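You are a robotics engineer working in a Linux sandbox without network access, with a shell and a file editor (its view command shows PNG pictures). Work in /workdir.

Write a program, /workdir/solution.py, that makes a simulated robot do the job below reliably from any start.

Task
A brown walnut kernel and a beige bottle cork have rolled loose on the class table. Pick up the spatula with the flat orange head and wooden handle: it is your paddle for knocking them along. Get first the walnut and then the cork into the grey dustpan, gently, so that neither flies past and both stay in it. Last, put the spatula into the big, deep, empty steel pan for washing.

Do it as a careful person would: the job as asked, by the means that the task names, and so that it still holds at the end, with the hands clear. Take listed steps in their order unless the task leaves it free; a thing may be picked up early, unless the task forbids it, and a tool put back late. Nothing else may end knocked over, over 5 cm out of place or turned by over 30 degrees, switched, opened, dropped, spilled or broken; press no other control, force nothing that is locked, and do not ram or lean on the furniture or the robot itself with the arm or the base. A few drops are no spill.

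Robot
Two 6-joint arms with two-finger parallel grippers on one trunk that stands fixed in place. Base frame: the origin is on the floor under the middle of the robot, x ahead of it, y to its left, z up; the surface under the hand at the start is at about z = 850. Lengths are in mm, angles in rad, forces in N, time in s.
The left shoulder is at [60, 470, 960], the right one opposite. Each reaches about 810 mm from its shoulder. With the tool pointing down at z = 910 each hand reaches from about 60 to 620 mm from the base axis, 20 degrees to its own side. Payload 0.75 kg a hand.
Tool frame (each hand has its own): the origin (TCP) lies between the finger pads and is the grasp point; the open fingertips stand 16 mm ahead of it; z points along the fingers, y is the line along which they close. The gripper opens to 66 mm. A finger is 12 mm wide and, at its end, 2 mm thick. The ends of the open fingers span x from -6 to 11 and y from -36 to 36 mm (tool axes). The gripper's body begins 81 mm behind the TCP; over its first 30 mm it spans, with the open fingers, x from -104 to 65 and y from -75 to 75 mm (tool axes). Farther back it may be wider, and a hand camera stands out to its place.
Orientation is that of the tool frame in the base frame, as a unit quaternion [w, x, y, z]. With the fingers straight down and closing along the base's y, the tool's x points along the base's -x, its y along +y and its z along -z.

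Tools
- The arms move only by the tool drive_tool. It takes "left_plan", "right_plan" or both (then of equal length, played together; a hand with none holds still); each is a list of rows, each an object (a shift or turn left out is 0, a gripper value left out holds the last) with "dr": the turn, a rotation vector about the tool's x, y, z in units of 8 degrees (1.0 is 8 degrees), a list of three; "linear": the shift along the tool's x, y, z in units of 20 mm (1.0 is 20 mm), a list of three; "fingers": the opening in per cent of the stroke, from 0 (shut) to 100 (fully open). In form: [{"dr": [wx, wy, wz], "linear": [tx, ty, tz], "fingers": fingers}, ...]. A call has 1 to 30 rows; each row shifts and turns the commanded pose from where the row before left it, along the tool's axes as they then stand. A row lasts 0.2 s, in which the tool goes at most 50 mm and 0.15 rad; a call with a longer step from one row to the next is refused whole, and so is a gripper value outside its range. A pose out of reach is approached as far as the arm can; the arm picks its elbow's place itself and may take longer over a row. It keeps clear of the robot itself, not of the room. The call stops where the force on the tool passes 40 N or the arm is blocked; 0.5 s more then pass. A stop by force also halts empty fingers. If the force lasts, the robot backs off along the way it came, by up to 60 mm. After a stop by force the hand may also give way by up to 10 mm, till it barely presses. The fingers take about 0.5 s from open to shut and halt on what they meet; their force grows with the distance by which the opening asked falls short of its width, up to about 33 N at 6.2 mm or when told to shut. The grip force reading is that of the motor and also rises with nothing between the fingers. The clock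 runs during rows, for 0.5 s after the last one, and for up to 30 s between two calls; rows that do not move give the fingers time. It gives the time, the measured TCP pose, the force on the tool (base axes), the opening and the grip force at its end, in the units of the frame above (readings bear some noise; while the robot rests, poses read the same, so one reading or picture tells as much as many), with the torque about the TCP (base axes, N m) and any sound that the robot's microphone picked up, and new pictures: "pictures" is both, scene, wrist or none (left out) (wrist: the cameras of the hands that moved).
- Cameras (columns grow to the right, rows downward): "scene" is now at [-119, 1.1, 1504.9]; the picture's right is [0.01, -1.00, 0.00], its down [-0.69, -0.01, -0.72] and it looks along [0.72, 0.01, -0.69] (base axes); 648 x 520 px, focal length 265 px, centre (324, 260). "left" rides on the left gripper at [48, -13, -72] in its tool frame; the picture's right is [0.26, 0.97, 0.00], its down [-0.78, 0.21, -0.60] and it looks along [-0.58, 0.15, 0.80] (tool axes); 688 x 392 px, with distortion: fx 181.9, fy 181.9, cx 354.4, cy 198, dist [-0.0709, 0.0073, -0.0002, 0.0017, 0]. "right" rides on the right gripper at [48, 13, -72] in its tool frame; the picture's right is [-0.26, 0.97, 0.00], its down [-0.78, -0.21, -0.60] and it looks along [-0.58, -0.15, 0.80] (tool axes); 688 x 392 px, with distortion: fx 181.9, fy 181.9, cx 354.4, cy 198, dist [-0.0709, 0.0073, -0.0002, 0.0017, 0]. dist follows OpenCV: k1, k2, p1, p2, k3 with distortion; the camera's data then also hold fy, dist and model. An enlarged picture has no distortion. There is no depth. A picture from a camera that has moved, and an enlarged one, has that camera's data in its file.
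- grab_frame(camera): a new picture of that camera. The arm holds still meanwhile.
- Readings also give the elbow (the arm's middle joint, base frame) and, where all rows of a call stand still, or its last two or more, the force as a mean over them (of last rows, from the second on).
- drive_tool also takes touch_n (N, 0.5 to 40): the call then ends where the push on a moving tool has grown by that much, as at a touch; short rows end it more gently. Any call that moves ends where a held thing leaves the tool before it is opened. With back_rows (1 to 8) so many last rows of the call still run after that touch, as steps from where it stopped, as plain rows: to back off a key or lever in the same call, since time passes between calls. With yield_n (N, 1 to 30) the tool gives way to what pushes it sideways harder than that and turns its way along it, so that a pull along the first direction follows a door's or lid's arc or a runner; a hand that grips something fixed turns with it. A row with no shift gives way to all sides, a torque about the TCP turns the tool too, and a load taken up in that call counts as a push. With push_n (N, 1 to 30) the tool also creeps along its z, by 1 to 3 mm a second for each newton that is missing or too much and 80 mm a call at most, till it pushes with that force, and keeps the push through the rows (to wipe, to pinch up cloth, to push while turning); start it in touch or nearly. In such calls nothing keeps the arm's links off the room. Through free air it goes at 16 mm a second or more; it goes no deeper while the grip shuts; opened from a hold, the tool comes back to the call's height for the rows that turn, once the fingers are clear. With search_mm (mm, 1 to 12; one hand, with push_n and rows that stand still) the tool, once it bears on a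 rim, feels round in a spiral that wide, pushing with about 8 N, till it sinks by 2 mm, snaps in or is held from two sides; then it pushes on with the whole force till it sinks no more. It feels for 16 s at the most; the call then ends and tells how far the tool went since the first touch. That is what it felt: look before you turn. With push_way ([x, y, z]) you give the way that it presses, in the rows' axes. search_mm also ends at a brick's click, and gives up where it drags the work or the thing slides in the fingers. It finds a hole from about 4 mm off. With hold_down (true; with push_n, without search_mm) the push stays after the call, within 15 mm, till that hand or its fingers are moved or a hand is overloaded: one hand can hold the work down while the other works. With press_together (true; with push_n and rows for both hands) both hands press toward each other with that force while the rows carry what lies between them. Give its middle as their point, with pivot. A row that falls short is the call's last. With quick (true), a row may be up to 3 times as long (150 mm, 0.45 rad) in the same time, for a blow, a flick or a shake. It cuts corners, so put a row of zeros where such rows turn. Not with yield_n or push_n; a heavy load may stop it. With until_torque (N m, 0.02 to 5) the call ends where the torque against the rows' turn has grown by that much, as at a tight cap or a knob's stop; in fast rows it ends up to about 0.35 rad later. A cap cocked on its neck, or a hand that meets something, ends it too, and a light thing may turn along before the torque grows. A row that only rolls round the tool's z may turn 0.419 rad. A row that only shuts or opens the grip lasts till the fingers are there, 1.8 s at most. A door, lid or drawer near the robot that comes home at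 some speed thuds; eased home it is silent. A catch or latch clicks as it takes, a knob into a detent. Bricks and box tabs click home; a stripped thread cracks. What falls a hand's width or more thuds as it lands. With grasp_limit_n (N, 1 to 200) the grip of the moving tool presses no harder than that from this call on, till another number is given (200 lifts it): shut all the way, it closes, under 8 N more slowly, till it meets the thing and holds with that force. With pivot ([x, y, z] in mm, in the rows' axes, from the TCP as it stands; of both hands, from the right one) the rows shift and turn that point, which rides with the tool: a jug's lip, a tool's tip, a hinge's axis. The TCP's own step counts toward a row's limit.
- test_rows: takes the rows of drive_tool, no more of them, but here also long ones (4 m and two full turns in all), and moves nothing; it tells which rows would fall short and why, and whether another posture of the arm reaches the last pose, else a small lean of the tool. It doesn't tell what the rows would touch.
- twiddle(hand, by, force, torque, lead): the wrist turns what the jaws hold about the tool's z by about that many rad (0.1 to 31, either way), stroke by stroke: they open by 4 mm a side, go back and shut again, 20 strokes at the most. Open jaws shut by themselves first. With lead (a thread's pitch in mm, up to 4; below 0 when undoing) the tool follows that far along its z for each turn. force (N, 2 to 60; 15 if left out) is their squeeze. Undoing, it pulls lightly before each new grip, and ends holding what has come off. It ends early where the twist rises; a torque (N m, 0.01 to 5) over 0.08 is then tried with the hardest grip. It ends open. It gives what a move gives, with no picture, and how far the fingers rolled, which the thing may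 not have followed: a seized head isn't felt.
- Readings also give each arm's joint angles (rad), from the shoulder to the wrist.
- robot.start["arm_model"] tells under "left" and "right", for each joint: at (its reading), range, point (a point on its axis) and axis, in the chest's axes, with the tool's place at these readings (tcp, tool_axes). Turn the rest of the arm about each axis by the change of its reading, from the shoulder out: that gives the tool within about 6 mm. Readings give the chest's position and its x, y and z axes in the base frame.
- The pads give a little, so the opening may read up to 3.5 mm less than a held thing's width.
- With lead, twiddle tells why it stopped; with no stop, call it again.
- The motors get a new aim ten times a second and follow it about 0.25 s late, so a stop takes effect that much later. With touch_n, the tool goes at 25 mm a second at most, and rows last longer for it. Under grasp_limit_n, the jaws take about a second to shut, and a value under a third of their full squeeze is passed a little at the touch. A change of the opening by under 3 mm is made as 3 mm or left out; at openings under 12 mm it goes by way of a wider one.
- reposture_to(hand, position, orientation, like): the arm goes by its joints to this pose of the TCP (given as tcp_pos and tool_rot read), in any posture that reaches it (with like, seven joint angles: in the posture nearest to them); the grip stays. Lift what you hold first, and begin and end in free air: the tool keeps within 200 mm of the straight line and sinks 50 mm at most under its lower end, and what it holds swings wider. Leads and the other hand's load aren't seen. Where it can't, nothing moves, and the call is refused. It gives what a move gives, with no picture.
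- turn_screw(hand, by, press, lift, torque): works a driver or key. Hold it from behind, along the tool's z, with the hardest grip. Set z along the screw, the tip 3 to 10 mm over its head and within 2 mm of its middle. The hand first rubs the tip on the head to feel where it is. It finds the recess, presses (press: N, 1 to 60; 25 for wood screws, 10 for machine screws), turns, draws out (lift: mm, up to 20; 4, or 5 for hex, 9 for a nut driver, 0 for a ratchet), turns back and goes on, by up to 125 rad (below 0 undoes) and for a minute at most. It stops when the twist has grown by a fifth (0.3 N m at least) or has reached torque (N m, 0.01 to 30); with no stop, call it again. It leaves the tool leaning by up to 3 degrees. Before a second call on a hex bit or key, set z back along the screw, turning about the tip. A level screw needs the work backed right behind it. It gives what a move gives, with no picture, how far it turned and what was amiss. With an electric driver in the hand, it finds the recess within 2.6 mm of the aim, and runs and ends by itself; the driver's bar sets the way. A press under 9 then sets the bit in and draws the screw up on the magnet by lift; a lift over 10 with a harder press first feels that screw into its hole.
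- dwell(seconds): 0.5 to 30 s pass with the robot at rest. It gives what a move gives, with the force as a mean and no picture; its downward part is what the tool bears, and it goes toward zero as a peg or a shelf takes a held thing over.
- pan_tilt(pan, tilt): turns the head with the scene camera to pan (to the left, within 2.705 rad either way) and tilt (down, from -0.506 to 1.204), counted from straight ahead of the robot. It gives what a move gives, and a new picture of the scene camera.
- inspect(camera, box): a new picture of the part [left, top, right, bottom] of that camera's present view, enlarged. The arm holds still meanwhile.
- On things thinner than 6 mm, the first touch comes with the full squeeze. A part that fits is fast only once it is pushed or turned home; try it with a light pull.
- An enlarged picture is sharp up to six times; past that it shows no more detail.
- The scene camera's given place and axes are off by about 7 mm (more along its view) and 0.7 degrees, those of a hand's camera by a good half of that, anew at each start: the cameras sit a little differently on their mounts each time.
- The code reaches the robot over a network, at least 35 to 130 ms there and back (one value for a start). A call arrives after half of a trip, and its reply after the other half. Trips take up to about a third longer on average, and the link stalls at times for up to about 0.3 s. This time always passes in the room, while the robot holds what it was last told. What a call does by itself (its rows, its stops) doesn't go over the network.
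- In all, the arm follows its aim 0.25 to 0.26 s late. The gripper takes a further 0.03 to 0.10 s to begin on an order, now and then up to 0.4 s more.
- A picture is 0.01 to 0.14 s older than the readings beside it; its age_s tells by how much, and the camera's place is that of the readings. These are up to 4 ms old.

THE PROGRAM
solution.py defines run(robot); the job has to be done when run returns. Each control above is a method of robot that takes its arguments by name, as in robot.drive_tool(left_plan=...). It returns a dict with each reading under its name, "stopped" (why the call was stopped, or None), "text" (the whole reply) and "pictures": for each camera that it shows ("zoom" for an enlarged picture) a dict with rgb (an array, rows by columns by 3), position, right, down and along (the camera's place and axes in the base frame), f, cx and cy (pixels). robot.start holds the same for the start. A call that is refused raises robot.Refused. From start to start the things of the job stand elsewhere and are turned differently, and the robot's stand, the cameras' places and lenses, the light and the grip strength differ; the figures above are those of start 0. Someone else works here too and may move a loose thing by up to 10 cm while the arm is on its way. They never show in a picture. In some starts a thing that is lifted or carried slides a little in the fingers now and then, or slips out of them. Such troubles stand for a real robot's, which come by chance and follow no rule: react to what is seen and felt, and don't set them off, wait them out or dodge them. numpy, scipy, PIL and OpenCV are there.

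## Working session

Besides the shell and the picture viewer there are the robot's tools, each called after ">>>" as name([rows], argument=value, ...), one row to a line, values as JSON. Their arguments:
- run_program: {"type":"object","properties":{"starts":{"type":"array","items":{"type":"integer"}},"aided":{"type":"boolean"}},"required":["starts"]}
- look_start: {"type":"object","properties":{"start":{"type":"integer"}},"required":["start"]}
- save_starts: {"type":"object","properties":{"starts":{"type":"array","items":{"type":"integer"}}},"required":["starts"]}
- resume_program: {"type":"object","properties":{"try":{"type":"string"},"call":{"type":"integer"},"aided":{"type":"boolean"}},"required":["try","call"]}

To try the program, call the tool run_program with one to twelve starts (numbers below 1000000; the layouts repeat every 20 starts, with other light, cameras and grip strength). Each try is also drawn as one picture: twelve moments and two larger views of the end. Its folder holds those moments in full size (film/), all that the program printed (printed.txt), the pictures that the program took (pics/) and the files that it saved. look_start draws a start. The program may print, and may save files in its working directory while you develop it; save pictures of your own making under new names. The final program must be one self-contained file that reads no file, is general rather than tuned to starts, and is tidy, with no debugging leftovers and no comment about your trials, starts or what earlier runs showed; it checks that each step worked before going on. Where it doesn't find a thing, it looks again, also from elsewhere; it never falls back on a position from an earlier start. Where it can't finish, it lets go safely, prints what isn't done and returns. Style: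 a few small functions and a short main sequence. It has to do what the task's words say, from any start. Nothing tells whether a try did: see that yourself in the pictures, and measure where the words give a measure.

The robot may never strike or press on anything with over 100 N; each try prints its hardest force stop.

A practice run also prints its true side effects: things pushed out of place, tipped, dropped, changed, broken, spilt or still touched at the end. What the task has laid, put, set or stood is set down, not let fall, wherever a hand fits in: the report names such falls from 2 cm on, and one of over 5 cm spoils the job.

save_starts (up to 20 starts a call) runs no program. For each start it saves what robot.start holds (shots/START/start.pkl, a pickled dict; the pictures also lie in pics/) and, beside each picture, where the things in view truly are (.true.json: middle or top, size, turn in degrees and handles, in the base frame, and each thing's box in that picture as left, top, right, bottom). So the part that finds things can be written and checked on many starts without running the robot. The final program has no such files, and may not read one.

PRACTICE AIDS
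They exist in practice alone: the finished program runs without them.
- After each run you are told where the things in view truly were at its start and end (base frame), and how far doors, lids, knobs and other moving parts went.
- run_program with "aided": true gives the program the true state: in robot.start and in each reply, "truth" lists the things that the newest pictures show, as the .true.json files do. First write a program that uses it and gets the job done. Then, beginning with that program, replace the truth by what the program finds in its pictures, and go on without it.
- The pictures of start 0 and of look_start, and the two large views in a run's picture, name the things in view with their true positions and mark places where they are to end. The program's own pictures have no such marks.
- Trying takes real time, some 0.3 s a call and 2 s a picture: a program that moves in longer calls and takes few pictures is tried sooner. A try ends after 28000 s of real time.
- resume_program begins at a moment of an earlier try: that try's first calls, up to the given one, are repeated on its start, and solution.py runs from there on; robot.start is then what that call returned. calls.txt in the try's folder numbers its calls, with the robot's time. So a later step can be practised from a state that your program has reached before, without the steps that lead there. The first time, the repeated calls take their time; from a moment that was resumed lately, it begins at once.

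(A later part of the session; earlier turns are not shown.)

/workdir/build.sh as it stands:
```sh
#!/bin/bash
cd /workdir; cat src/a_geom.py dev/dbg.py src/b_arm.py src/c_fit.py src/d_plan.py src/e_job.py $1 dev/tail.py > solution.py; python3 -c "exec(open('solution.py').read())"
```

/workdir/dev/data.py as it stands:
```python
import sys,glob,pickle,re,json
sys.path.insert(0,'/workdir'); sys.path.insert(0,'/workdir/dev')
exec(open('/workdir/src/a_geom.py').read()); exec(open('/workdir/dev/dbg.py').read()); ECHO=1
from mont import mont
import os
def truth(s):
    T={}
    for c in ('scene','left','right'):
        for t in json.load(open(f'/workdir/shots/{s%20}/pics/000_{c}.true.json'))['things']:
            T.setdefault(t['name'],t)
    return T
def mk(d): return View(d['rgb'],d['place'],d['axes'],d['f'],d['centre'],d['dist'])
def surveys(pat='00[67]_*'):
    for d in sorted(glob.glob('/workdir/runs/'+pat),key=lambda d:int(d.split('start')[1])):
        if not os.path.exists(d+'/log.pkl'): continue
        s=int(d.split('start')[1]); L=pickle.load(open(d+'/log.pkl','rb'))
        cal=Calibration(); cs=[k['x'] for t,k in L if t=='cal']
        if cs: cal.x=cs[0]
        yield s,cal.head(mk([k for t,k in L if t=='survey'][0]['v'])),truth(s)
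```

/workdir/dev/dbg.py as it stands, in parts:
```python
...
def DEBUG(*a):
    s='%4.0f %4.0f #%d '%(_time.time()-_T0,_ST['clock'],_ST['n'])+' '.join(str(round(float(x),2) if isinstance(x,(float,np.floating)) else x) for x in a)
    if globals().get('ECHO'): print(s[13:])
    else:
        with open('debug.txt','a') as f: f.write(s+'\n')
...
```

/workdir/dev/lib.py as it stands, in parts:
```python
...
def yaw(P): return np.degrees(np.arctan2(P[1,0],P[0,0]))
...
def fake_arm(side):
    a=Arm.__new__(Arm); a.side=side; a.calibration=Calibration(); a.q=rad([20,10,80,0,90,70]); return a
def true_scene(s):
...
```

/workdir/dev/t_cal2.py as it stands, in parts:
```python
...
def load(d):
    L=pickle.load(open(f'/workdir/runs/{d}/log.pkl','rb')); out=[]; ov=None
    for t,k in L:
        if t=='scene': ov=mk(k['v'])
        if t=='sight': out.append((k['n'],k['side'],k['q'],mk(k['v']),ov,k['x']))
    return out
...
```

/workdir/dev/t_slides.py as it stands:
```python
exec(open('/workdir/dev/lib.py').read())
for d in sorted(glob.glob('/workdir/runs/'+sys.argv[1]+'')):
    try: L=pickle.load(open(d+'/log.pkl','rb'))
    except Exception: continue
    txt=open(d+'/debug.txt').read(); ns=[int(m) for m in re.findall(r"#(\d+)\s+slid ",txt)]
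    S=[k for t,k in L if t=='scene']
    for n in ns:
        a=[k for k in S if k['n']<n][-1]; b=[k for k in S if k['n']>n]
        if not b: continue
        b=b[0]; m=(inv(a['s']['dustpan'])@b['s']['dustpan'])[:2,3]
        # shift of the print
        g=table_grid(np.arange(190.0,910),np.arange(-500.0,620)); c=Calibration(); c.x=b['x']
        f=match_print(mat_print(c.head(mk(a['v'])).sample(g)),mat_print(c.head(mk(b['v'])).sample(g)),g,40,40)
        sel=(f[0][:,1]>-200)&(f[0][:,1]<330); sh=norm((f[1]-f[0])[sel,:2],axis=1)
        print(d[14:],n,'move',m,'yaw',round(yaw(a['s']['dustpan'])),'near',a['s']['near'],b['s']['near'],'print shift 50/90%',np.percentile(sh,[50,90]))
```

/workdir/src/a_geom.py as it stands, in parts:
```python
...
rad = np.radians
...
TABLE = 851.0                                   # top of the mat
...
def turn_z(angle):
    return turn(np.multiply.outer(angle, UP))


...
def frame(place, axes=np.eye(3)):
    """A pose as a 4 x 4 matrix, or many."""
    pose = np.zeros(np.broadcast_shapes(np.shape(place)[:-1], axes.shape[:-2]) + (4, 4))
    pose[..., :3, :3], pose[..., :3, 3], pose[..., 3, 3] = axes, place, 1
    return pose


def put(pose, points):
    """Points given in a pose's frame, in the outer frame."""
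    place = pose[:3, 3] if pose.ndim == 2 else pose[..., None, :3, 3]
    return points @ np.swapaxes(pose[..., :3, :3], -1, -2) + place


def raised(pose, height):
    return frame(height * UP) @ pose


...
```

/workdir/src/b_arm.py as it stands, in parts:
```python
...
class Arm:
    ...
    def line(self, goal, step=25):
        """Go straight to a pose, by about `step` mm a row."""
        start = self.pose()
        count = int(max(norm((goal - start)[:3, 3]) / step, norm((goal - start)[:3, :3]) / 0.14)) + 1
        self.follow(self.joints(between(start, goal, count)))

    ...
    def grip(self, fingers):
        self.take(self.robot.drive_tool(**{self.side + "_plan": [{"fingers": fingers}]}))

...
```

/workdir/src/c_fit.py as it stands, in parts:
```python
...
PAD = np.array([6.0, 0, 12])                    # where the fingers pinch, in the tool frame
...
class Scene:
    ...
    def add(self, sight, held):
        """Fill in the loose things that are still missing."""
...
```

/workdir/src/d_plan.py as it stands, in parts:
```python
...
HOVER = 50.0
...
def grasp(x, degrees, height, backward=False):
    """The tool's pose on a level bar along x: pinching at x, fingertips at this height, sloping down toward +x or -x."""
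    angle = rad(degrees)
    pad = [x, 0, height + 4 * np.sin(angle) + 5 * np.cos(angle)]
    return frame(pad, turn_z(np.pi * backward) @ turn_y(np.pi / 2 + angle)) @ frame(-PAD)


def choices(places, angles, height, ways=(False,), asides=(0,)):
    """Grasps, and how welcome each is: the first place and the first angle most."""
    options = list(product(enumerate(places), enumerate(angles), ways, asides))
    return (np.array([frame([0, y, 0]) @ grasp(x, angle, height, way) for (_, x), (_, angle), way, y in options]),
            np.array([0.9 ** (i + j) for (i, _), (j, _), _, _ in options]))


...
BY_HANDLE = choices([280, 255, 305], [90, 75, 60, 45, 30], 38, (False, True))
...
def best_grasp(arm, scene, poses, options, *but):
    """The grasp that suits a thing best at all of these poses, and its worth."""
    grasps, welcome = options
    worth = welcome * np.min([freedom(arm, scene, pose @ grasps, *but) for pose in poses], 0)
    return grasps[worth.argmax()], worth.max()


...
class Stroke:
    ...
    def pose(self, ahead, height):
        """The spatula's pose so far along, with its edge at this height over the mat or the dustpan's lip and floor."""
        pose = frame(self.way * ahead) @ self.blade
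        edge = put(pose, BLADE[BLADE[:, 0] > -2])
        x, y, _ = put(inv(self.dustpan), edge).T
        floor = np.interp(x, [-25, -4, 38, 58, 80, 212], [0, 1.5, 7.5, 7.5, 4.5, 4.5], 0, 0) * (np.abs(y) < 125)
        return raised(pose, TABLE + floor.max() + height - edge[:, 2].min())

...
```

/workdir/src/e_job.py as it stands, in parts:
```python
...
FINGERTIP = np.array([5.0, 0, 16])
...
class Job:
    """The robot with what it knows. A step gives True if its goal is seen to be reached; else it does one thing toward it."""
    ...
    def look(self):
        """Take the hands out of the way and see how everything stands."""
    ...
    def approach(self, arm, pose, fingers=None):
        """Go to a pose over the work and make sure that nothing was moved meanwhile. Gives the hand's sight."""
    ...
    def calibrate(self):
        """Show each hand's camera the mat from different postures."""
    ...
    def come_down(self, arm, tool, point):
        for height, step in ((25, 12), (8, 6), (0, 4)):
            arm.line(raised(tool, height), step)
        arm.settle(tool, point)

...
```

```bash
cd /workdir && grep -h "SCENE\|walnut \[\|walnut None" runs/026_start302/debug.txt | cut -c1-200; grep -n "stopped\|^ *[0-9]* *[0-9]* #5[3-7]" runs/026_start302/debug.txt | cut -c1-200; ls runs/026_start327/pics | tr '\n' ' '
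```

```text
  17    5 #5 SCENE dp [535.1 298.1] 0 (538 290 32 y180 t0) pan [ 565.1 -303.6] -78 (565 -310 50 y-79 t0) sp (array([ 297.1, -162.2]), 94) (298 -167 5 y93 t0)
  17    5 #5        walnut [405.6 142.1] in dp [  41.3 -155.4] (412 136 4 y-169 t24) cork [478.7 127.5] in dp [ 114.3 -170.4] (482 121 14 y-91 t0)
 100   40 #16 SCENE dp [530.1 296.4] 0 (538 290 32 y180 t0) pan [ 559.6 -298.1] -78 (565 -310 50 y-79 t0) sp (array([ 294. , -158.6]), 94) (298 -167 5 y93 t0)
 100   40 #16        walnut [401.1 143.4] in dp [  41.4 -152.1] (412 136 4 y-169 t24) cork [473.5 129.1] in dp [ 113.6 -166.8] (482 121 14 y-91 t0)
 198   73 #41 SCENE dp [528.3 296.3] 1 (537 288 32 y-180 t0) pan [ 560.2 -301.9] -78 (565 -310 50 y-79 t0) sp (array([ 293.4, -157.4]), 94) (298 -166 5 y93 t0)
 198   73 #41        walnut [399.3 144.3] in dp [  40.3 -150.1] (411 136 4 y-170 t24) cork [472.7 130.3] in dp [ 113.5 -165.2] (482 121 14 y-91 t0)
 290  101 #62 SCENE dp [572.8 289.2] 8 (581 281 32 y-173 t0) pan [ 560.2 -301.9] -78 (565 -309 50 y-79 t0) sp (array([ 293.7, -157. ]), 93) (299 -166 5 y93 t0)
 290  101 #62        walnut None (1128 243 -847 y23 t18) cork [472.6 130.6] in dp [  51.2 -143.9] (482 121 14 y-91 t0)
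 345  119 #77 SCENE dp [568.9 289.5] 7 (577 281 32 y-173 t0) pan [ 560.2 -301.9] -78 (565 -309 50 y-79 t0) sp (array([ 293.8, -157. ]), 93) (299 -166 5 y93 t0)
 345  119 #77        walnut None (1128 243 -847 y23 t18) cork [472.7 130.6] in dp [  55.9 -145.4] (482 121 14 y-91 t0)
40: 244   90 #54 EXP up gap 21.8 F 23.9 z 7.0 tilt 2 foot 0.0 hz 12.0
41: 261   93 #56 STOP clock: 92.8
62:stopped in row 1 (left hand): the held thing left the tool; the commanded pose is now the measured one
63: 263   94 #57 EXP TROUBLE the left arm was stopped None
000_left.json 000_left.png 000_right.json 000_right.png 000_scene.json 000_scene.png 001_scene.json 001_scene.png 004_zoom.json 004_zoom.png 005_zoom.json 005_zoom.png 008_left.json 008_left.png 011_left.json 011_left.png 016_left.json 016_left.png 020_zoom.json 020_zoom.png 022_zoom.json 022_zoom.png 025_left.json 025_left.png 026_zoom.json 026_zoom.png 037_left.json 037_left.png 040_left.json 040_left.png 043_left.json 043_left.png 046_left.json 046_left.png 051_zoom.json 051_zoom.png 052_zoom.json 052_zoom.png 056_left.json 056_left.png 057_zoom.json 057_zoom.png 063_left.json 063_left.png 065_left.json 065_left.png 069_left.json 069_left.png 071_left.json 071_left.png 077_zoom.json 077_zoom.png 078_zoom.json 078_zoom.png 081_left.json 081_left.png 082_zoom.json 082_zoom.png 087_left.json 087_left.png 090_left.json 090_left.png 093_left.json 093_left.png 095_left.json 095_left.png 100_zoom.json 100_zoom.png 101_zoom.json 101_zoom.png 
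```

View /workdir/runs/026_start327/film.png

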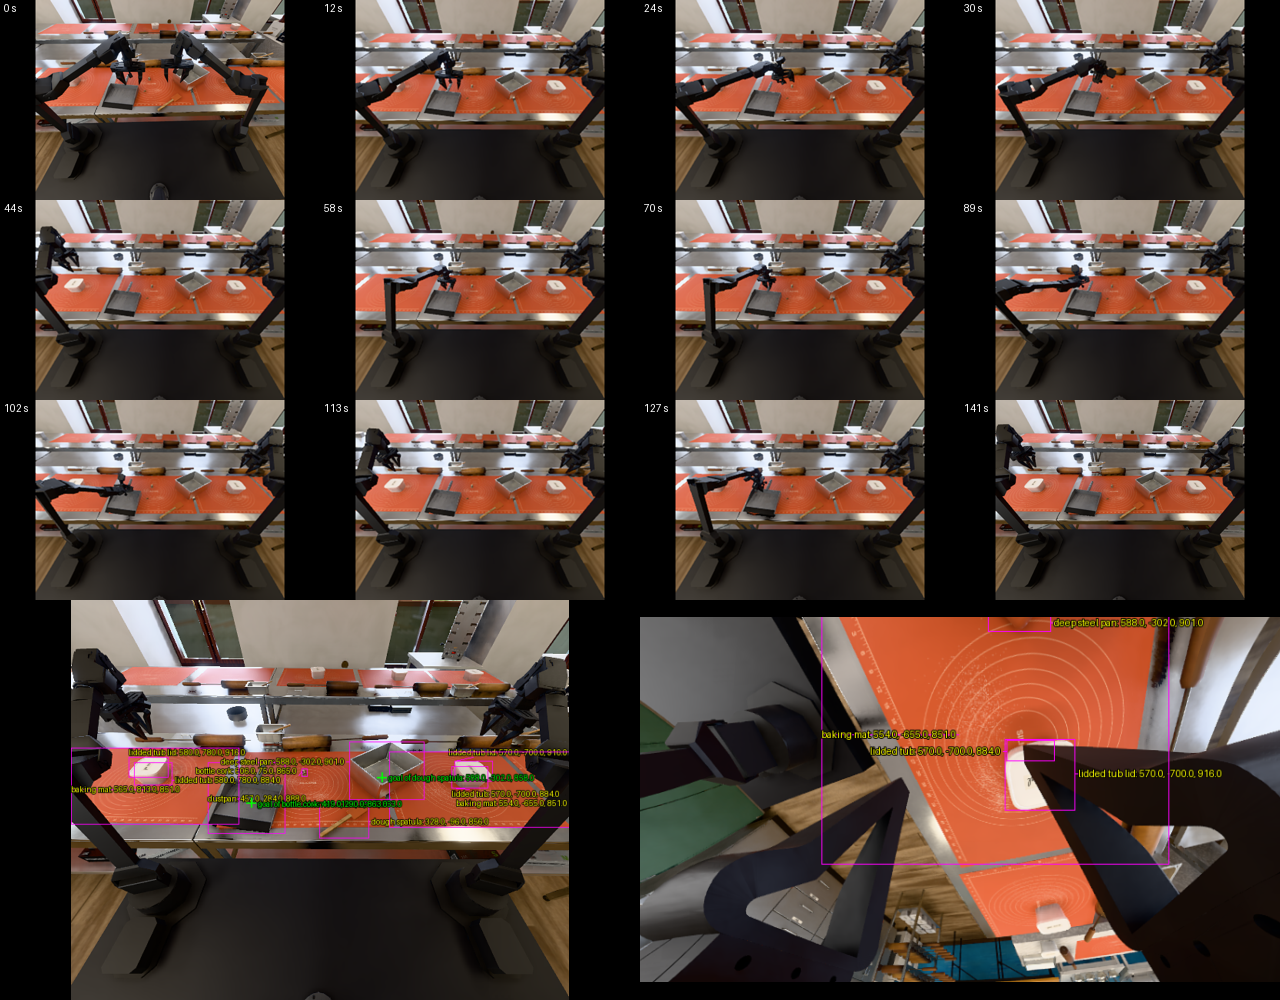

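```bash
cd /workdir && python3 -c "
import cv2,numpy as np
p='runs/026_start327/pics/'
a=[cv2.imread(p+n+'.png') for n in ('020_zoom','051_zoom','100_zoom')]
b=[cv2.imread(p+n+'.png') for n in ('025_left','037_left','046_left')]
top=np.hstack([x[:, :] for x in a]); bot=np.hstack([x[:, 20:668] for x in b])
cv2.imwrite('/tmp/v.png',np.vstack([top,bot]))"
```

```text
(no output)
```

View /tmp/v.png

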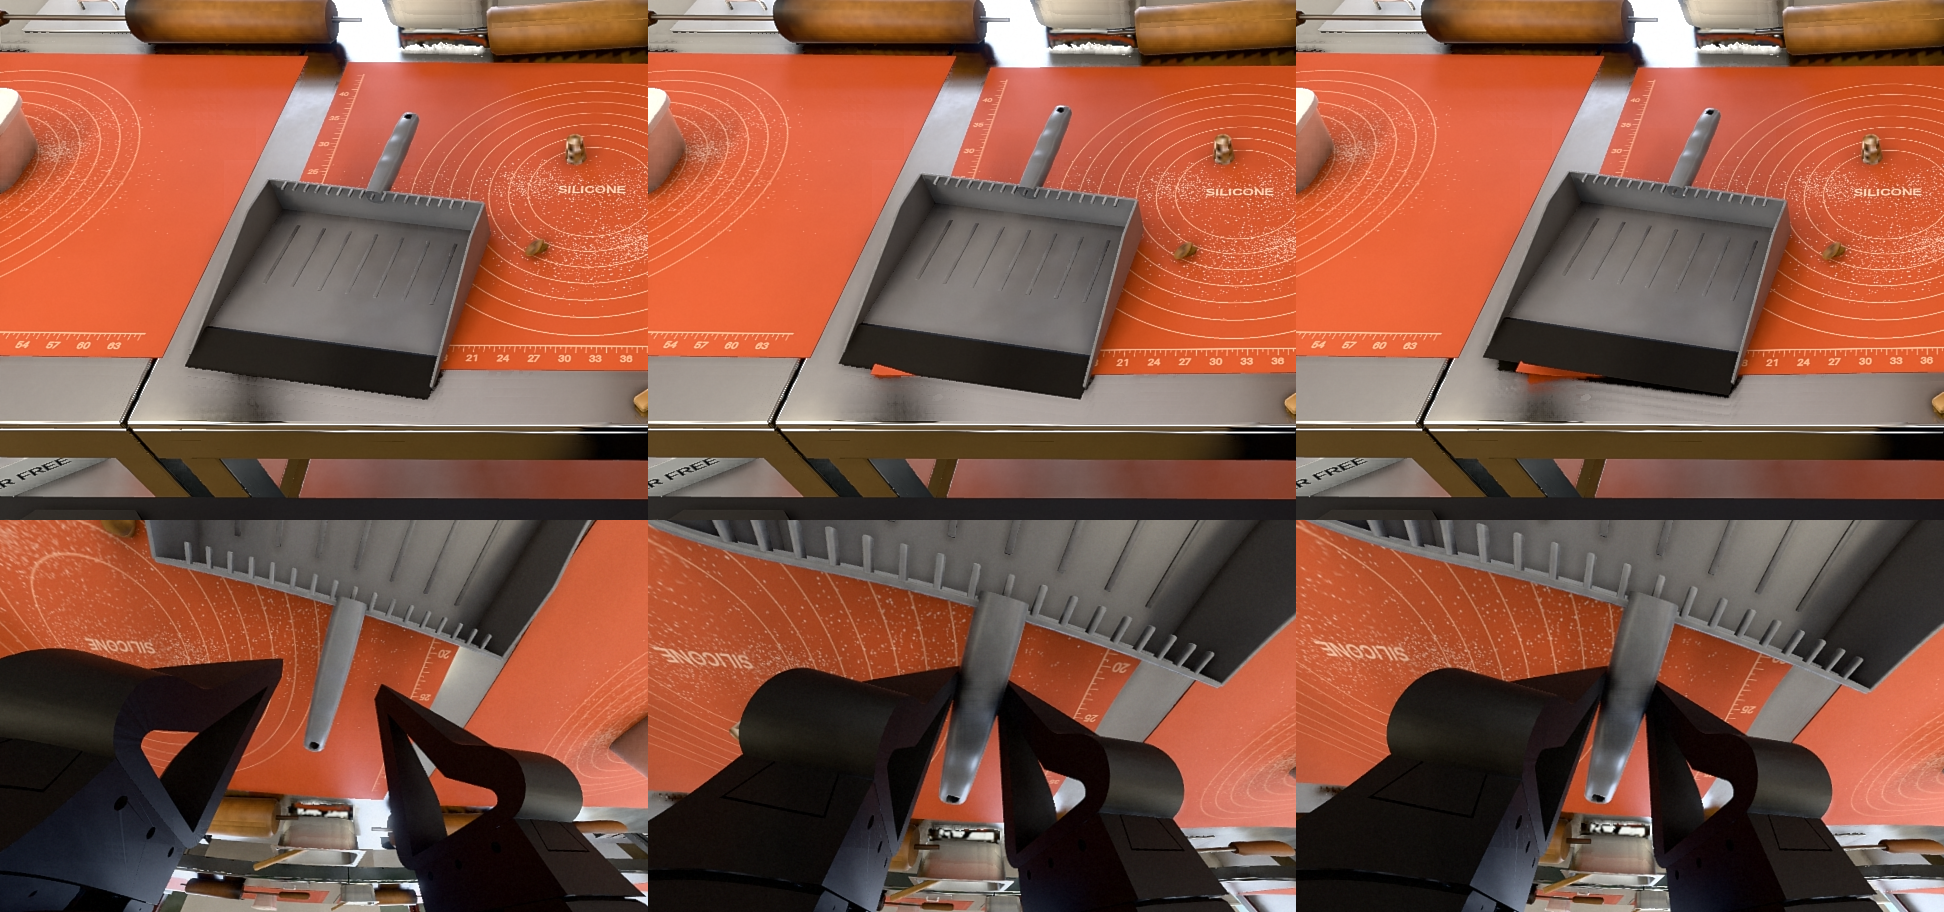

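```bash
cd /workdir && grep -c "left the tool" runs/024_start*/debug.txt; python3 dev/t_slides.py '025*' | cut -c1-150; for d in runs/025_start*; do echo $d; grep "sliding\|slid \|handle" $d/debug.txt | sed 's/.*#\([0-9]*\) *\([a-z]*\).*D (\(.*\))/\1 \2 \3/' | tr '\n' '|'; echo; done; cat dev/lib.py
```

```text
runs/024_start302/debug.txt:1
runs/024_start321/debug.txt:2
runs/024_start323/debug.txt:0
runs/024_start325/debug.txt:1
runs/024_start327/debug.txt:0
runs/024_start328/debug.txt:0
runs/024_start329/debug.txt:2
runs/024_start333/debug.txt:2
025_start175 48 move [101.5  -2.5] yaw -6 near 350.0 352.0 print shift 50/90% [1.  2.4]
025_start175 76 move [-101.1    3. ] yaw -5 near 352.0 352.0 print shift 50/90% [0.3 1.8]
025_start175 97 move [ 81.4 -29.6] yaw -6 near 352.0 352.0 print shift 50/90% [0.9 2.9]
025_start175 118 move [-75.9  38. ] yaw 0 near 352.0 352.0 print shift 50/90% [0.8 1.5]
025_start175 146 move [127.7  31.6] yaw -6 near 352.0 352.0 print shift 50/90% [0.1 0.7]
025_start175 171 move [-122.7  -48.7] yaw -12 near 352.0 352.0 print shift 50/90% [0.3 2.7]
025_start325 51 move [150.2  -1. ] yaw 178 near 352.0 352.0 print shift 50/90% [0. 1.]
025_start325 78 move [-149.5    2.5] yaw 178 near 352.0 352.0 print shift 50/90% [0.2 1.2]
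025_start325 106 move [120.5 -45.3] yaw 178 near 352.0 352.0 print shift 50/90% [0.3 4.7]
025_start325 143 move [17. 78.] yaw -173 near 352.0 352.0 print shift 50/90% [0.5 4.8]
025_start325 169 move [-121.   -46.6] yaw 172 near 352.0 370.0 print shift 50/90% [27.9 40.2]
025_start327 45 move [150.1  -1.2] yaw -8 near 298.0 302.0 print shift 50/90% [2.2 8. ]
025_start327 72 move [-149.1   -5.4] yaw -8 near 302.0 302.0 print shift 50/90% [0.1 0.5]
025_start327 99 move [119.  -40.4] yaw -7 near 302.0 302.0 print shift 50/90% [0.7 2. ]
025_start327 124 move [-112.4   57.2] yaw 0 near 302.0 260.0 print shift 50/90% [31.5 35. ]
025_start327 152 move [126.8  33.7] yaw -8 near 260.0 266.0 print shift 50/90% [1.3 2.9]
025_start327 177 move [-124.4  -48. ] yaw -14 near 266.0 254.0 print shift 50/90% [1.6 5. ]
025_start333 45 move [151.1   4.3] yaw -172 near 254.0 254.0 print shift 50/90% [0.  0.2]
025_start333 72 move [-150.6   -1.5] yaw -172 near 254.0 258.0 print shift 50/90% [0.4 1.1]
025_start333 98 move [120.3 -40. ] yaw -172 near 258.0 258.0 print shift 50/90% [0.3 2.8]
025_start333 125 move [-113.9   55.7] yaw -164 near 258.0 260.0 print shift 50/90% [4.1 7.1]
025_start333 154 move [130.5  34.5] yaw -172 near 260.0 260.0 print shift 50/90% [1.8 3.8]
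025_start333 181 move [-122.7  -45.6] yaw -178 near 260.0 260.0 print shift 50/90% [1.3 3.4]
runs/025_start175
37 handle 573 250 32 y174 t0|39 sliding 574 249 32 y173 t0|41 sliding 597 246 32 y174 t0|43 sliding 623 244 32 y174 t0|45 sliding 648 242 32 y174 t0|47 sliding 672 239 32 y174 t0|48 slid 674 240 32 y175 t0|65 handle 674 237 33 y174 t0|67 sliding 678 237 33 y175 t1|69 sliding 654 240 32 y175 t0|71 sliding 627 243 32 y175 t0|73 sliding 602 245 32 y175 t0|75 sliding 577 248 32 y174 t0|76 slid 572 249 34 y174 t1|88 handle 572 247 32 y173 t0|90 sliding 573 246 32 y173 t0|92 sliding 598 240 32 y176 t0|94 sliding 626 234 32 y177 t0|96 sliding 652 228 32 y179 t0|97 slid 651 228 32 y180 t0|109 handle 653 232 34 y178 t1|111 sliding 656 230 33 y180 t1|113 sliding 631 234 32 y178 t0|115 sliding 604 241 32 y177 t0|117 sliding 577 248 32 y174 t0|118 slid 574 249 36 y174 t1|133 handle 574 247 32 y173 t0|135 sliding 573 247 32 y174 t0|137 sliding 599 248 32 y173 t0|139 sliding 624 247 32 y172 t0|141 sliding 651 248 32 y171 t0|143 sliding 676 250 32 y169 t0|145 sliding 701 251 32 y168 t0|146 slid 702 251 32 y168 t0|158 handle 702 247 32 y168 t0|160 sliding 704 247 36 y168 t5|162 sliding 679 247 33 y170 t0|164 sliding 651 246 34 y171 t1|166 sliding 626 245 36 y172 t1|168 sliding 600 246 37 y173 t2|170 sliding 575 246 37 y175 t1|171 slid 573 246 39 y175 t2|
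runs/025_start325
36 handle 608 274 32 y-1 t0|38 sliding 607 273 33 y-1 t0|40 sliding 585 277 32 y0 t0|42 sliding 558 278 32 y0 t0|44 sliding 533 276 32 y-1 t0|46 sliding 507 277 32 y-1 t0|48 sliding 482 277 33 y-1 t0|50 sliding 457 278 33 y-1 t0|51 slid 457 278 33 y-1 t0|63 handle 457 278 32 y-1 t0|65 sliding 454 278 33 y-1 t0|67 sliding 478 277 32 y-1 t0|69 sliding 502 275 33 y-1 t1|71 sliding 528 275 34 y-1 t2|73 sliding 552 274 35 y-1 t3|75 sliding 578 274 34 y-1 t3|77 sliding 604 273 35 y-1 t3|78 slid 606 273 33 y-1 t0|93 handle 606 273 32 y-1 t0|95 sliding 606 274 32 y-1 t0|97 sliding 583 277 32 y1 t0|99 sliding 559 282 33 y3 t0|101 sliding 535 287 32 y4 t0|103 sliding 511 292 34 y5 t0|105 sliding 488 297 33 y7 t0|106 slid 488 297 33 y7 t0|118 handle 487 297 32 y7 t0|134 handle 486 298 33 y8 t0|136 sliding 486 298 34 y8 t1|138 sliding 482 288 33 y4 t0|140 sliding 478 275 33 y-1 t0|142 sliding 478 263 35 y-6 t1|143 slid 478 261 35 y-6 t1|156 handle 477 261 32 y-6 t0|158 sliding 473 262 32 y-6 t0|160 sliding 496 263 32 y-5 t0|162 sliding 522 265 32 y-4 t0|164 sliding 548 268 32 y-3 t0|166 sliding 576 270 32 y-2 t0|168 sliding 602 272 32 y-1 t0|169 slid 605 274 34 y-1 t1|
runs/025_start327
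32 handle 454 288 32 y171 t0|34 sliding 455 287 33 y172 t0|36 sliding 483 283 32 y172 t0|38 sliding 513 279 32 y172 t0|40 sliding 543 273 32 y172 t0|42 sliding 573 270 32 y172 t0|44 sliding 602 267 32 y172 t0|45 slid 603 267 32 y172 t0|57 handle 602 265 32 y171 t0|59 sliding 607 264 34 y172 t2|61 sliding 583 267 34 y172 t3|63 sliding 558 271 35 y172 t3|65 sliding 533 276 35 y172 t3|67 sliding 507 278 35 y172 t4|69 sliding 482 281 34 y172 t3|71 sliding 457 284 34 y172 t2|72 slid 453 286 32 y173 t0|86 handle 454 286 33 y172 t0|88 sliding 454 285 33 y172 t0|90 sliding 475 278 32 y173 t0|92 sliding 498 270 32 y175 t0|94 sliding 522 265 32 y176 t0|96 sliding 545 259 32 y178 t0|98 sliding 566 251 32 y179 t0|99 slid 567 251 32 y180 t0|111 handle 567 248 34 y180 t2|113 sliding 572 248 33 y180 t2|115 sliding 552 254 34 y178 t2|117 sliding 526 259 35 y178 t3|119 sliding 501 266 36 y177 t4|121 sliding 481 278 34 y174 t3|123 sliding 457 286 34 y172 t2|124 slid 454 287 32 y172 t0|139 handle 454 287 32 y172 t0|141 sliding 453 287 32 y172 t0|143 sliding 479 284 32 y171 t0|145 sliding 504 284 32 y170 t0|147 sliding 530 283 32 y168 t0|149 sliding 557 284 32 y167 t0|151 sliding 581 285 32 y166 t0|152 slid 582 285 32 y166 t0|164 handle 581 283 32 y165 t0|166 sliding 584 282 34 y166 t3|168 sliding 560 282 34 y167 t2|170 sliding 535 283 33 y169 t1|172 sliding 510 284 32 y169 t0|174 sliding 483 285 32 y171 t0|176 sliding 458 287 32 y172 t0|177 slid 451 287 32 y172 t0|
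runs/025_start333
32 handle 492 224 32 y9 t0|34 sliding 492 222 33 y8 t0|36 sliding 463 220 32 y8 t0|38 sliding 433 214 32 y8 t0|40 sliding 404 210 32 y8 t0|42 sliding 373 204 32 y8 t0|44 sliding 344 200 33 y8 t0|45 slid 343 200 33 y8 t0|57 handle 343 198 32 y9 t0|59 sliding 337 196 32 y8 t0|61 sliding 364 199 32 y8 t0|63 sliding 388 202 32 y8 t0|65 sliding 413 208 32 y8 t0|67 sliding 435 212 32 y8 t0|69 sliding 463 216 33 y8 t1|71 sliding 486 222 33 y8 t1|72 slid 490 224 32 y8 t0|85 handle 490 222 32 y8 t0|87 sliding 490 222 35 y8 t1|89 sliding 467 224 33 y10 t0|91 sliding 443 222 33 y11 t0|93 sliding 417 223 33 y13 t0|95 sliding 393 224 34 y14 t1|97 sliding 369 223 35 y16 t1|98 slid 370 224 35 y16 t1|112 handle 370 223 32 y17 t0|114 sliding 366 221 33 y16 t1|116 sliding 391 221 32 y15 t0|118 sliding 414 222 32 y13 t0|120 sliding 439 222 32 y12 t0|122 sliding 463 222 32 y10 t0|124 sliding 487 222 33 y8 t1|125 slid 490 224 33 y8 t0|141 handle 490 223 33 y9 t0|143 sliding 490 222 33 y9 t0|145 sliding 465 217 32 y8 t0|147 sliding 440 210 32 y6 t0|149 sliding 414 203 32 y5 t0|151 sliding 389 194 33 y4 t0|153 sliding 364 188 33 y2 t0|154 slid 364 188 33 y2 t0|168 handle 364 188 32 y3 t0|170 sliding 359 185 35 y2 t4|172 sliding 386 191 34 y3 t2|174 sliding 407 197 32 y3 t0|176 sliding 431 206 32 y5 t0|178 sliding 458 215 32 y7 t0|180 sliding 483 220 32 y8 t0|181 slid 487 222 35 y8 t1|
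exec(open('/workdir/dev/data.py').read())
for f in ('b_arm','c_fit','d_plan'): exec(compile(open(f'/workdir/src/{f}.py').read(),f'/workdir/src/{f}.py','exec'))
import time
def yaw(P): return np.degrees(np.arctan2(P[1,0],P[0,0]))
def wrap(a,p=360): return (a+p/2)%p-p/2
def fake_arm(side):
    a=Arm.__new__(Arm); a.side=side; a.calibration=Calibration(); a.q=rad([20,10,80,0,90,70]); return a
def true_scene(s):
    T=truth(s); sc=Scene.__new__(Scene); m=T['baking mat']['centre'] if 'baking mat' in T else [650,0]
    sc.near,sc.far=m[0]-250,m[0]+250
    t=T['dustpan']; sc.dustpan=frame(lifted(np.array(t['centre'])+171.5*heading(rad(t['yaw']))),turn_z(rad(t['yaw']+180)))
    t=T['deep steel pan']; sc.pan=frame(lifted(t['centre']),turn_z(rad(t['yaw'])))
    t=T['dough spatula']; sc.spatula=frame(lifted(np.array(t['centre'])+117.5*heading(rad(t['yaw'])),4.5),turn_z(rad(t['yaw'])))
    sc.things={'walnut':lifted(T['walnut kernel']['centre']),'cork':lifted(T['bottle cork']['centre'])}
    return sc
```

```bash
cd /workdir && python3 -c "
import json
t=json.load(open('shots/7/pics/000_scene.true.json'))
for x in (t if isinstance(t,list) else t['things']):
    if x['name'] in ('dustpan','baking mat'): print(x)
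"; grep -h "shift \|slid " runs/02[34]_start*/debug.txt | cut -c1-60 | tail -5; python3 dev/t_slides.py '02[0-4]*' | cut -c1-150
```

```text
{'name': 'dustpan', 'centre': [453.0, 290.0, 883.0], 'size': [343.0, 245.0, 64.0], 'yaw': 172.0, 'tilt': 0, 'foot_top_z': [851.0, 915.0], 'handles': [[571.0, 272.0, 900.0]], 'box': [158, 213, 268, 317]}
{'name': 'baking mat', 'centre': [550.0, 53.0, 851.0], 'corners': [[300.0, -292.0, 851.0], [800.0, -292.0, 851.0], [800.0, 398.0, 851.0], [300.0, 398.0, 851.0]], 'top_z': 851.0, 'own_corners': [[300.0, 398.0, 851.0], [300.0, -292.0, 851.0], [800.0, -292.0, 851.0], [800.0, 398.0, 851.0]], 'lies_open': 1.0, 'box': [198, 193, 429, 306]}
 522  208 #84 shift 0 [1091.  966.]
1195  406 #185 shift 0 [591. 689.]
1328  435 #199 shift 0 [569. 728.]
1408  459 #211 shift 0 [571. 728.]
2730  790 #454     slid 21.6 W (568 169 9 y83 t17) C (586 13
022_start43 40 move [75.6 43.5] yaw 0 near 300.0 302.0 print shift 50/90% [0.7 3.2]
022_start43 55 move [-42.2 -74.8] yaw -30 near 302.0 302.0 print shift 50/90% [0.1 2.3]
022_start45 35 move [79.8 45.9] yaw 178 near 346.0 346.0 print shift 50/90% [0.1 1.1]
022_start45 54 move [-47.  -77.5] yaw 148 near 346.0 348.0 print shift 50/90% [1.9 5.2]
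022_start47 35 move [76.7 40.4] yaw -8 near 296.0 296.0 print shift 50/90% [0.1 1. ]
022_start47 51 move [-44.3 -72.8] yaw -38 near 296.0 296.0 print shift 50/90% [0.1 0.5]
022_start55 40 move [76.1 42.4] yaw -5 near 350.0 352.0 print shift 50/90% [0.2 2.2]
022_start55 55 move [-44.1 -76.7] yaw -35 near 352.0 346.0 print shift 50/90% [3.6 6.3]
023_start302 488 move [-37.9  17.3] yaw 30 near 248.0 248.0 print shift 50/90% [0.2 0.9]
023_start317 39 move [77.7  0.1] yaw -10 near 298.0 300.0 print shift 50/90% [1.6 3.8]
023_start317 418 move [-111.7   27.9] yaw -5 near 304.0 300.0 print shift 50/90% [1.1 3.5]
024_start323 380 move [-38.8  23.1] yaw 13 near 304.0 304.0 print shift 50/90% [0.1 1. ]
024_start325 53 move [193.6   6.1] yaw 177 near 344.0 342.0 print shift 50/90% [0.1 1.5]
024_start325 437 move [-195.7  -22.9] yaw 174 near 350.0 350.0 print shift 50/90% [1.7 3.5]
024_start327 37 move [119.2  -3.2] yaw -8 near 298.0 300.0 print shift 50/90% [0.5 2.5]
024_start327 380 move [-146.3    0.7] yaw -3 near 304.0 172.0 print shift 50/90% [34.3 42.4]
024_start328 35 move [76.5  1.3] yaw 178 near 398.0 398.0 print shift 50/90% [0.1 0.7]
024_start333 39 move [199.6   9.7] yaw -172 near 254.0 256.0 print shift 50/90% [0.3 1.5]
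024_start333 454 move [-207.  -25.] yaw -175 near 266.0 262.0 print shift 50/90% [1.9 3.6]
```

```bash
cd /workdir && grep -h "#1\(09\|1[0-9]\|2[0-9]\) " runs/025_start327/debug.txt | grep "handle\|slid\|SCENE\|walnut \[" | cut -c1-150; grep -h "#1\(5[0-9]\|6[0-9]\|7[0-9]\) " runs/025_start325/debug.txt | grep "handle\|slid\|SCENE\|walnut \[" | cut -c1-150; ls runs/025_start327/pics | grep left.png | tr '\n' ' '; cat dev/e10.py; sed -n 1,12p runs/025_start327/calls.txt
```

```text
 543  187 #111     handle 21.3 W (455 108 4 y147 t23) C (606 75 14 y85 t0) D (567 248 34 y180 t2)
 549  188 #113     sliding W (455 108 4 y147 t23) C (606 75 14 y85 t0) D (572 248 33 y180 t2)
 559  190 #115     sliding W (450 107 4 y148 t23) C (606 75 14 y85 t0) D (552 254 34 y178 t2)
 570  192 #117     sliding W (439 108 4 y147 t23) C (606 75 14 y85 t0) D (526 259 35 y178 t3)
 582  193 #119     sliding W (426 111 4 y146 t23) C (603 81 14 y78 t0) D (501 266 36 y177 t4)
 593  195 #121     sliding W (427 110 4 y148 t23) C (602 82 14 y77 t0) D (481 278 34 y174 t3)
 602  196 #123     sliding W (427 110 4 y148 t23) C (602 82 14 y77 t0) D (457 286 34 y172 t2)
 606  198 #124     slid 21.7 W (426 110 4 y148 t23) C (602 82 14 y77 t0) D (454 287 32 y172 t0)
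 625  205 #129 SCENE dp [451.5 287.3] -8 (454 287 32 y172 t0) pan [ 585.9 -299.6] 124 (588 -302 50 y124 t0) sp (array([319.7, -92.1]), -47) (325 -96 5
 625  205 #129        walnut [420.2 113.8] in dp [ 163.3 -176.1] (426 110 4 y149 t23) cork [598.2  84.9] in dp [ 343.6 -181.3] (602 82 14 y77 t0)
 713  264 #156     handle 21.8 W (417 33 4 y156 t23) C (529 40 14 y131 t0) D (477 261 32 y-6 t0)
 720  265 #158     sliding W (417 33 4 y157 t23) C (529 40 14 y131 t0) D (473 262 32 y-6 t0)
 731  267 #160     sliding W (423 35 4 y155 t23) C (529 40 14 y131 t0) D (496 263 32 y-5 t0)
 744  268 #162     sliding W (434 35 4 y156 t23) C (530 40 14 y130 t0) D (522 265 32 y-4 t0)
 757  270 #164     sliding W (448 39 4 y151 t23) C (530 40 14 y130 t0) D (548 268 32 y-3 t0)
 771  272 #166     sliding W (462 41 4 y151 t23) C (530 40 14 y130 t0) D (576 270 32 y-2 t0)
 786  274 #168     sliding W (475 43 4 y147 t23) C (530 40 14 y130 t0) D (602 272 32 y-1 t0)
 793  275 #169     slid 21.8 W (477 42 4 y148 t23) C (530 40 14 y130 t0) D (605 274 34 y-1 t1)
 814  281 #174 SCENE dp [605.9 268.1] 179 (601 272 32 y0 t0) pan [ 646.1 -335.6] 13 (648 -330 50 y-167 t0) sp (array([446.7, -23.4]), -9) (444 -23 5 y
 814  281 #174        walnut [476.6  42.3] in dp [297.4 227.6] (477 42 4 y148 t23) cork [531.6  38.9] in dp [242.4 230.2] (530 40 14 y130 t0)
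000_left.png 008_left.png 011_left.png 016_left.png 039_left.png 047_left.png 049_left.png 051_left.png 054_left.png 056_left.png 058_left.png 069_left.png 077_left.png 079_left.png 081_left.png 083_left.png 086_left.png 088_left.png 090_left.png 100_left.png 110_left.png 112_left.png 114_left.png 116_left.png 118_left.png 120_left.png 130_left.png 137_left.png 139_left.png 142_left.png 144_left.png 146_left.png 148_left.png 157_left.png 168_left.png 170_left.png 172_left.png 174_left.png 176_left.png 179_left.png 188_left.png 195_left.png 197_left.png 199_left.png 201_left.png 204_left.png 206_left.png 
def run(robot):
    job=Job(robot); job.look(); job.calibrate(); job.look()
    H=job.scene.home; M=frame([130,0,0])
    for dx,dy,a in ((150,0,0),(120,-25,8),(130,20,-6)):
        goal=H@M@frame([dx,dy,0],turn_z(rad(a)))@inv(M)
        for g in (goal,H):
            try: job.slide_dustpan(g)
            except Trouble as t: DEBUG('TROUBLE',t)
            job.look()
1 1.1 s pan_tilt
2 3.4 s reposture_to
3 5.6 s reposture_to
4 5.7 s inspect
5 5.9 s inspect
6 12.7 s drive_tool
7 12.8 s grab_frame
8 17.9 s drive_tool
9 18.0 s grab_frame
10 24.8 s drive_tool
11 30.2 s drive_tool
12 30.3 s grab_frame
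```

```bash
cd /workdir && cat > dev/t_wall.py <<'E'
exec(open('/workdir/dev/lib.py').read())
arm=fake_arm('left')
def back(ys,angles):
    o=list(product(enumerate(ys),enumerate(angles),(1,-1),(1,-1)))
    return np.array([frame([212,y*s,0],turn_z(t*np.pi/2))@grasp(0,a,18) for (_,y),(_,a),s,t in o]),np.array([0.9**(i+j) for (i,_),(j,_),_,_ in o])
B=back([35,55],[90,75,60])
S=choices([160,135],[90,75,60,45],18,(False,True),(-120,120))
for s in range(20):
    sc=true_scene(s); sc.home=sc.dustpan; out=[]
    for name,o in (('back',B),('side',S),('handle',BY_HANDLE)):
        r=[]
        for sh in (0,40,80,120,200):
            t,w=best_grasp(arm,sc,[sc.dustpan,sc.dustpan@frame([sh,0,0])],o,'grip','walls')
            r.append('%.1f'%w)
        out.append(name+' '+' '.join(r))
    print(s,sc.dustpan[:2,3].round(),round(yaw(sc.dustpan)),*out,sep=' | ')
E
python3 dev/t_wall.py; for s in 5 7 8 13 15 17 18; do grep -h "shift " runs/0*_start*/debug.txt >/dev/null; done; for d in runs/0[12]*_start*; do n=${d##*start}; l=$((n%20)); a=$(grep -m7 "shift " $d/debug.txt 2>/dev/null| awk '$5>0{print $5}' | tr '\n' ' '); [ -n "$a" ] && echo "$l $a"; done | sort -n | uniq
```

```text
0 | [416. 290.] | 0 | back 0.8 0.0 0.0 0.0 0.0 | side 1.0 0.9 0.9 0.8 0.0 | handle 0.7 0.7 0.6 0.3 0.0
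1 | [366. 290.] | 0 | back 1.0 0.8 0.0 0.0 0.0 | side 1.0 1.0 1.0 0.9 0.7 | handle 0.8 0.8 0.7 0.5 0.0
2 | [366. 290.] | 0 | back 1.0 0.8 0.0 0.0 0.0 | side 1.0 1.0 1.0 0.9 0.7 | handle 0.8 0.8 0.7 0.5 0.0
3 | [416. 190.] | 0 | back 0.0 0.0 0.0 0.0 0.0 | side 1.0 0.9 0.8 0.8 0.3 | handle 0.7 0.6 0.2 0.0 0.0
4 | [416. 340.] | 0 | back 0.8 0.0 0.0 0.0 0.0 | side 1.0 0.9 0.9 0.8 0.0 | handle 0.8 0.7 0.5 0.0 0.0
5 | [778. 271.] | 179 | back 1.0 1.0 1.0 1.0 1.0 | side 0.9 0.9 0.9 0.9 0.9 | handle 1.0 1.0 1.0 1.0 1.0
6 | [331. 378.] | -4 | back 1.0 1.0 0.8 0.0 0.0 | side 1.0 1.0 1.0 0.9 0.7 | handle 0.9 0.9 0.8 0.7 0.0
7 | [283. 314.] | -8 | back 1.0 1.0 1.0 0.4 0.0 | side 1.0 1.0 1.0 1.0 0.9 | handle 1.0 0.9 0.8 0.8 0.1
8 | [704. 349.] | 179 | back 1.0 1.0 1.0 1.0 1.0 | side 1.0 1.0 1.0 1.0 1.0 | handle 1.0 1.0 1.0 1.0 1.0
9 | [376. 354.] | 1 | back 1.0 0.8 0.0 0.0 0.0 | side 1.0 1.0 1.0 0.9 0.7 | handle 0.8 0.8 0.7 0.3 0.0
10 | [412. 172.] | 7 | back 0.8 0.0 0.0 0.0 0.0 | side 1.0 0.9 0.9 0.8 0.7 | handle 0.7 0.6 0.3 0.0 0.0
11 | [416. 190.] | 0 | back 0.0 0.0 0.0 0.0 0.0 | side 1.0 0.9 0.8 0.8 0.3 | handle 0.7 0.6 0.2 0.0 0.0
12 | [416. 290.] | 0 | back 0.7 0.0 0.0 0.0 0.0 | side 1.0 0.9 0.9 0.8 0.0 | handle 0.7 0.7 0.5 0.3 0.0
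13 | [662. 249.] | -172 | back 1.0 1.0 1.0 1.0 1.0 | side 1.0 1.0 1.0 1.0 1.0 | handle 1.0 1.0 1.0 1.0 0.9
14 | [416. 290.] | 0 | back 0.8 0.0 0.0 0.0 0.0 | side 1.0 0.9 0.9 0.8 0.0 | handle 0.7 0.7 0.6 0.3 0.0
15 | [403. 270.] | -6 | back 0.4 0.0 0.0 0.0 0.0 | side 1.0 0.9 0.9 0.8 0.0 | handle 0.7 0.7 0.5 0.2 0.0
16 | [364. 279.] | -9 | back 1.0 0.0 0.0 0.0 0.0 | side 1.0 1.0 0.9 0.9 0.6 | handle 0.8 0.7 0.6 0.4 0.0
17 | [354. 269.] | -10 | back 1.0 0.3 0.0 0.0 0.0 | side 1.0 1.0 0.9 0.9 0.6 | handle 0.8 0.8 0.6 0.4 0.0
18 | [282. 232.] | 1 | back 1.0 1.0 1.0 0.8 0.0 | side 1.0 1.0 1.0 1.0 0.9 | handle 1.0 0.9 0.8 0.7 0.6
19 | [466. 190.] | 0 | back 0.0 0.0 0.0 0.0 0.0 | side 0.9 0.8 0.8 0.4 0.0 | handle 0.6 0.1 0.0 0.0 0.0
0 40 80 
1 [587. [527. [527. [603. [669.] [591.] [608.] 
2 40 80 120 
5 40 80 120 160 200 
5 [2611. [2569. [2504. [1758. [1277. [1069. 
6 40 80 120 
7 40 80 120 160 40 
7 40 80 120 40 
8 40 80 
9 [545. [606. [609. [655. 
13 40 80 120 160 200 
14 40 80 40 80 
15 40 40 40 
15 40 80 
16 40 80 
17 40 80 40 
18 40 80 120 160 
```

```bash
cd /workdir && cat > dev/e12.py <<'E'

def run(robot):
    job=Job(robot); job.calibration.known.add('right'); job.look(); job.calibrate(); job.look(); arm=job.left
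    def tell(tag):
        robot.grab_frame(camera='left'); t=_TRUTH['dustpan']
        DEBUG('EXP',tag,'gap',arm.gap,'F',arm.reply['left_grip_force'],'z',t['centre'][2]-883,'tilt',t['tilt'],'foot',t['foot_top_z'][0]-851,'top',t['foot_top_z'][1]-915,'hz',t['handles'][0][2]-900,'xy',t['centre'][:2],'tcpz',put(arm.pose(),FINGERTIP)[2]-TABLE)
    H=job.scene.home; M=frame([130,0,0])
    far=lambda dx,dy,a:H@M@frame([dx,dy,0],turn_z(rad(a)))@inv(M)
    for x,h,goal in ((160,16,far(110,0,0)),(135,16,H),(135,10,far(100,-25,8)),(110,10,H)):
        d=job.scene.dustpan; opt=choices([x],[90,75,60,45],h,(False,True),(-120,120))
        tool,w=best_grasp(arm,job.scene,[d,goal],opt,'grip','walls')
        DEBUG('EXP',x,h,w,put(tool,PAD),tool[:3,2]*10)
        if w==0: continue
        try:
            job.approach(arm,raised(d@tool,HOVER),fingers=50); job.meddled=True
            job.come_down(arm,d@tool,FINGERTIP); arm.grip(0); tell('grip')
            arm.line(raised(d@tool,22),5); tell('up')
            arm.line(raised(goal@tool,22),10); tell('moved')
            arm.line(goal@tool,4); tell('slid ')
        except Trouble as t: DEBUG('EXP TROUBLE',t,arm.reply['stopped'])
        arm.grip(50); arm.line(raised(arm.pose(),HOVER),12); tell('free'); job.look()
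E
./build.sh dev/e12.py; sed -i 's/r"#(\\d+)\\s+slid "/r"#(\\d+)\\s+(?:EXP )?slid "/' dev/t_slides.py; grep -n slid dev/t_slides.py
```

```text
5:    txt=open(d+'/debug.txt').read(); ns=[int(m) for m in re.findall(r"#(\d+)\s+(?:EXP )?slid ",txt)]
```

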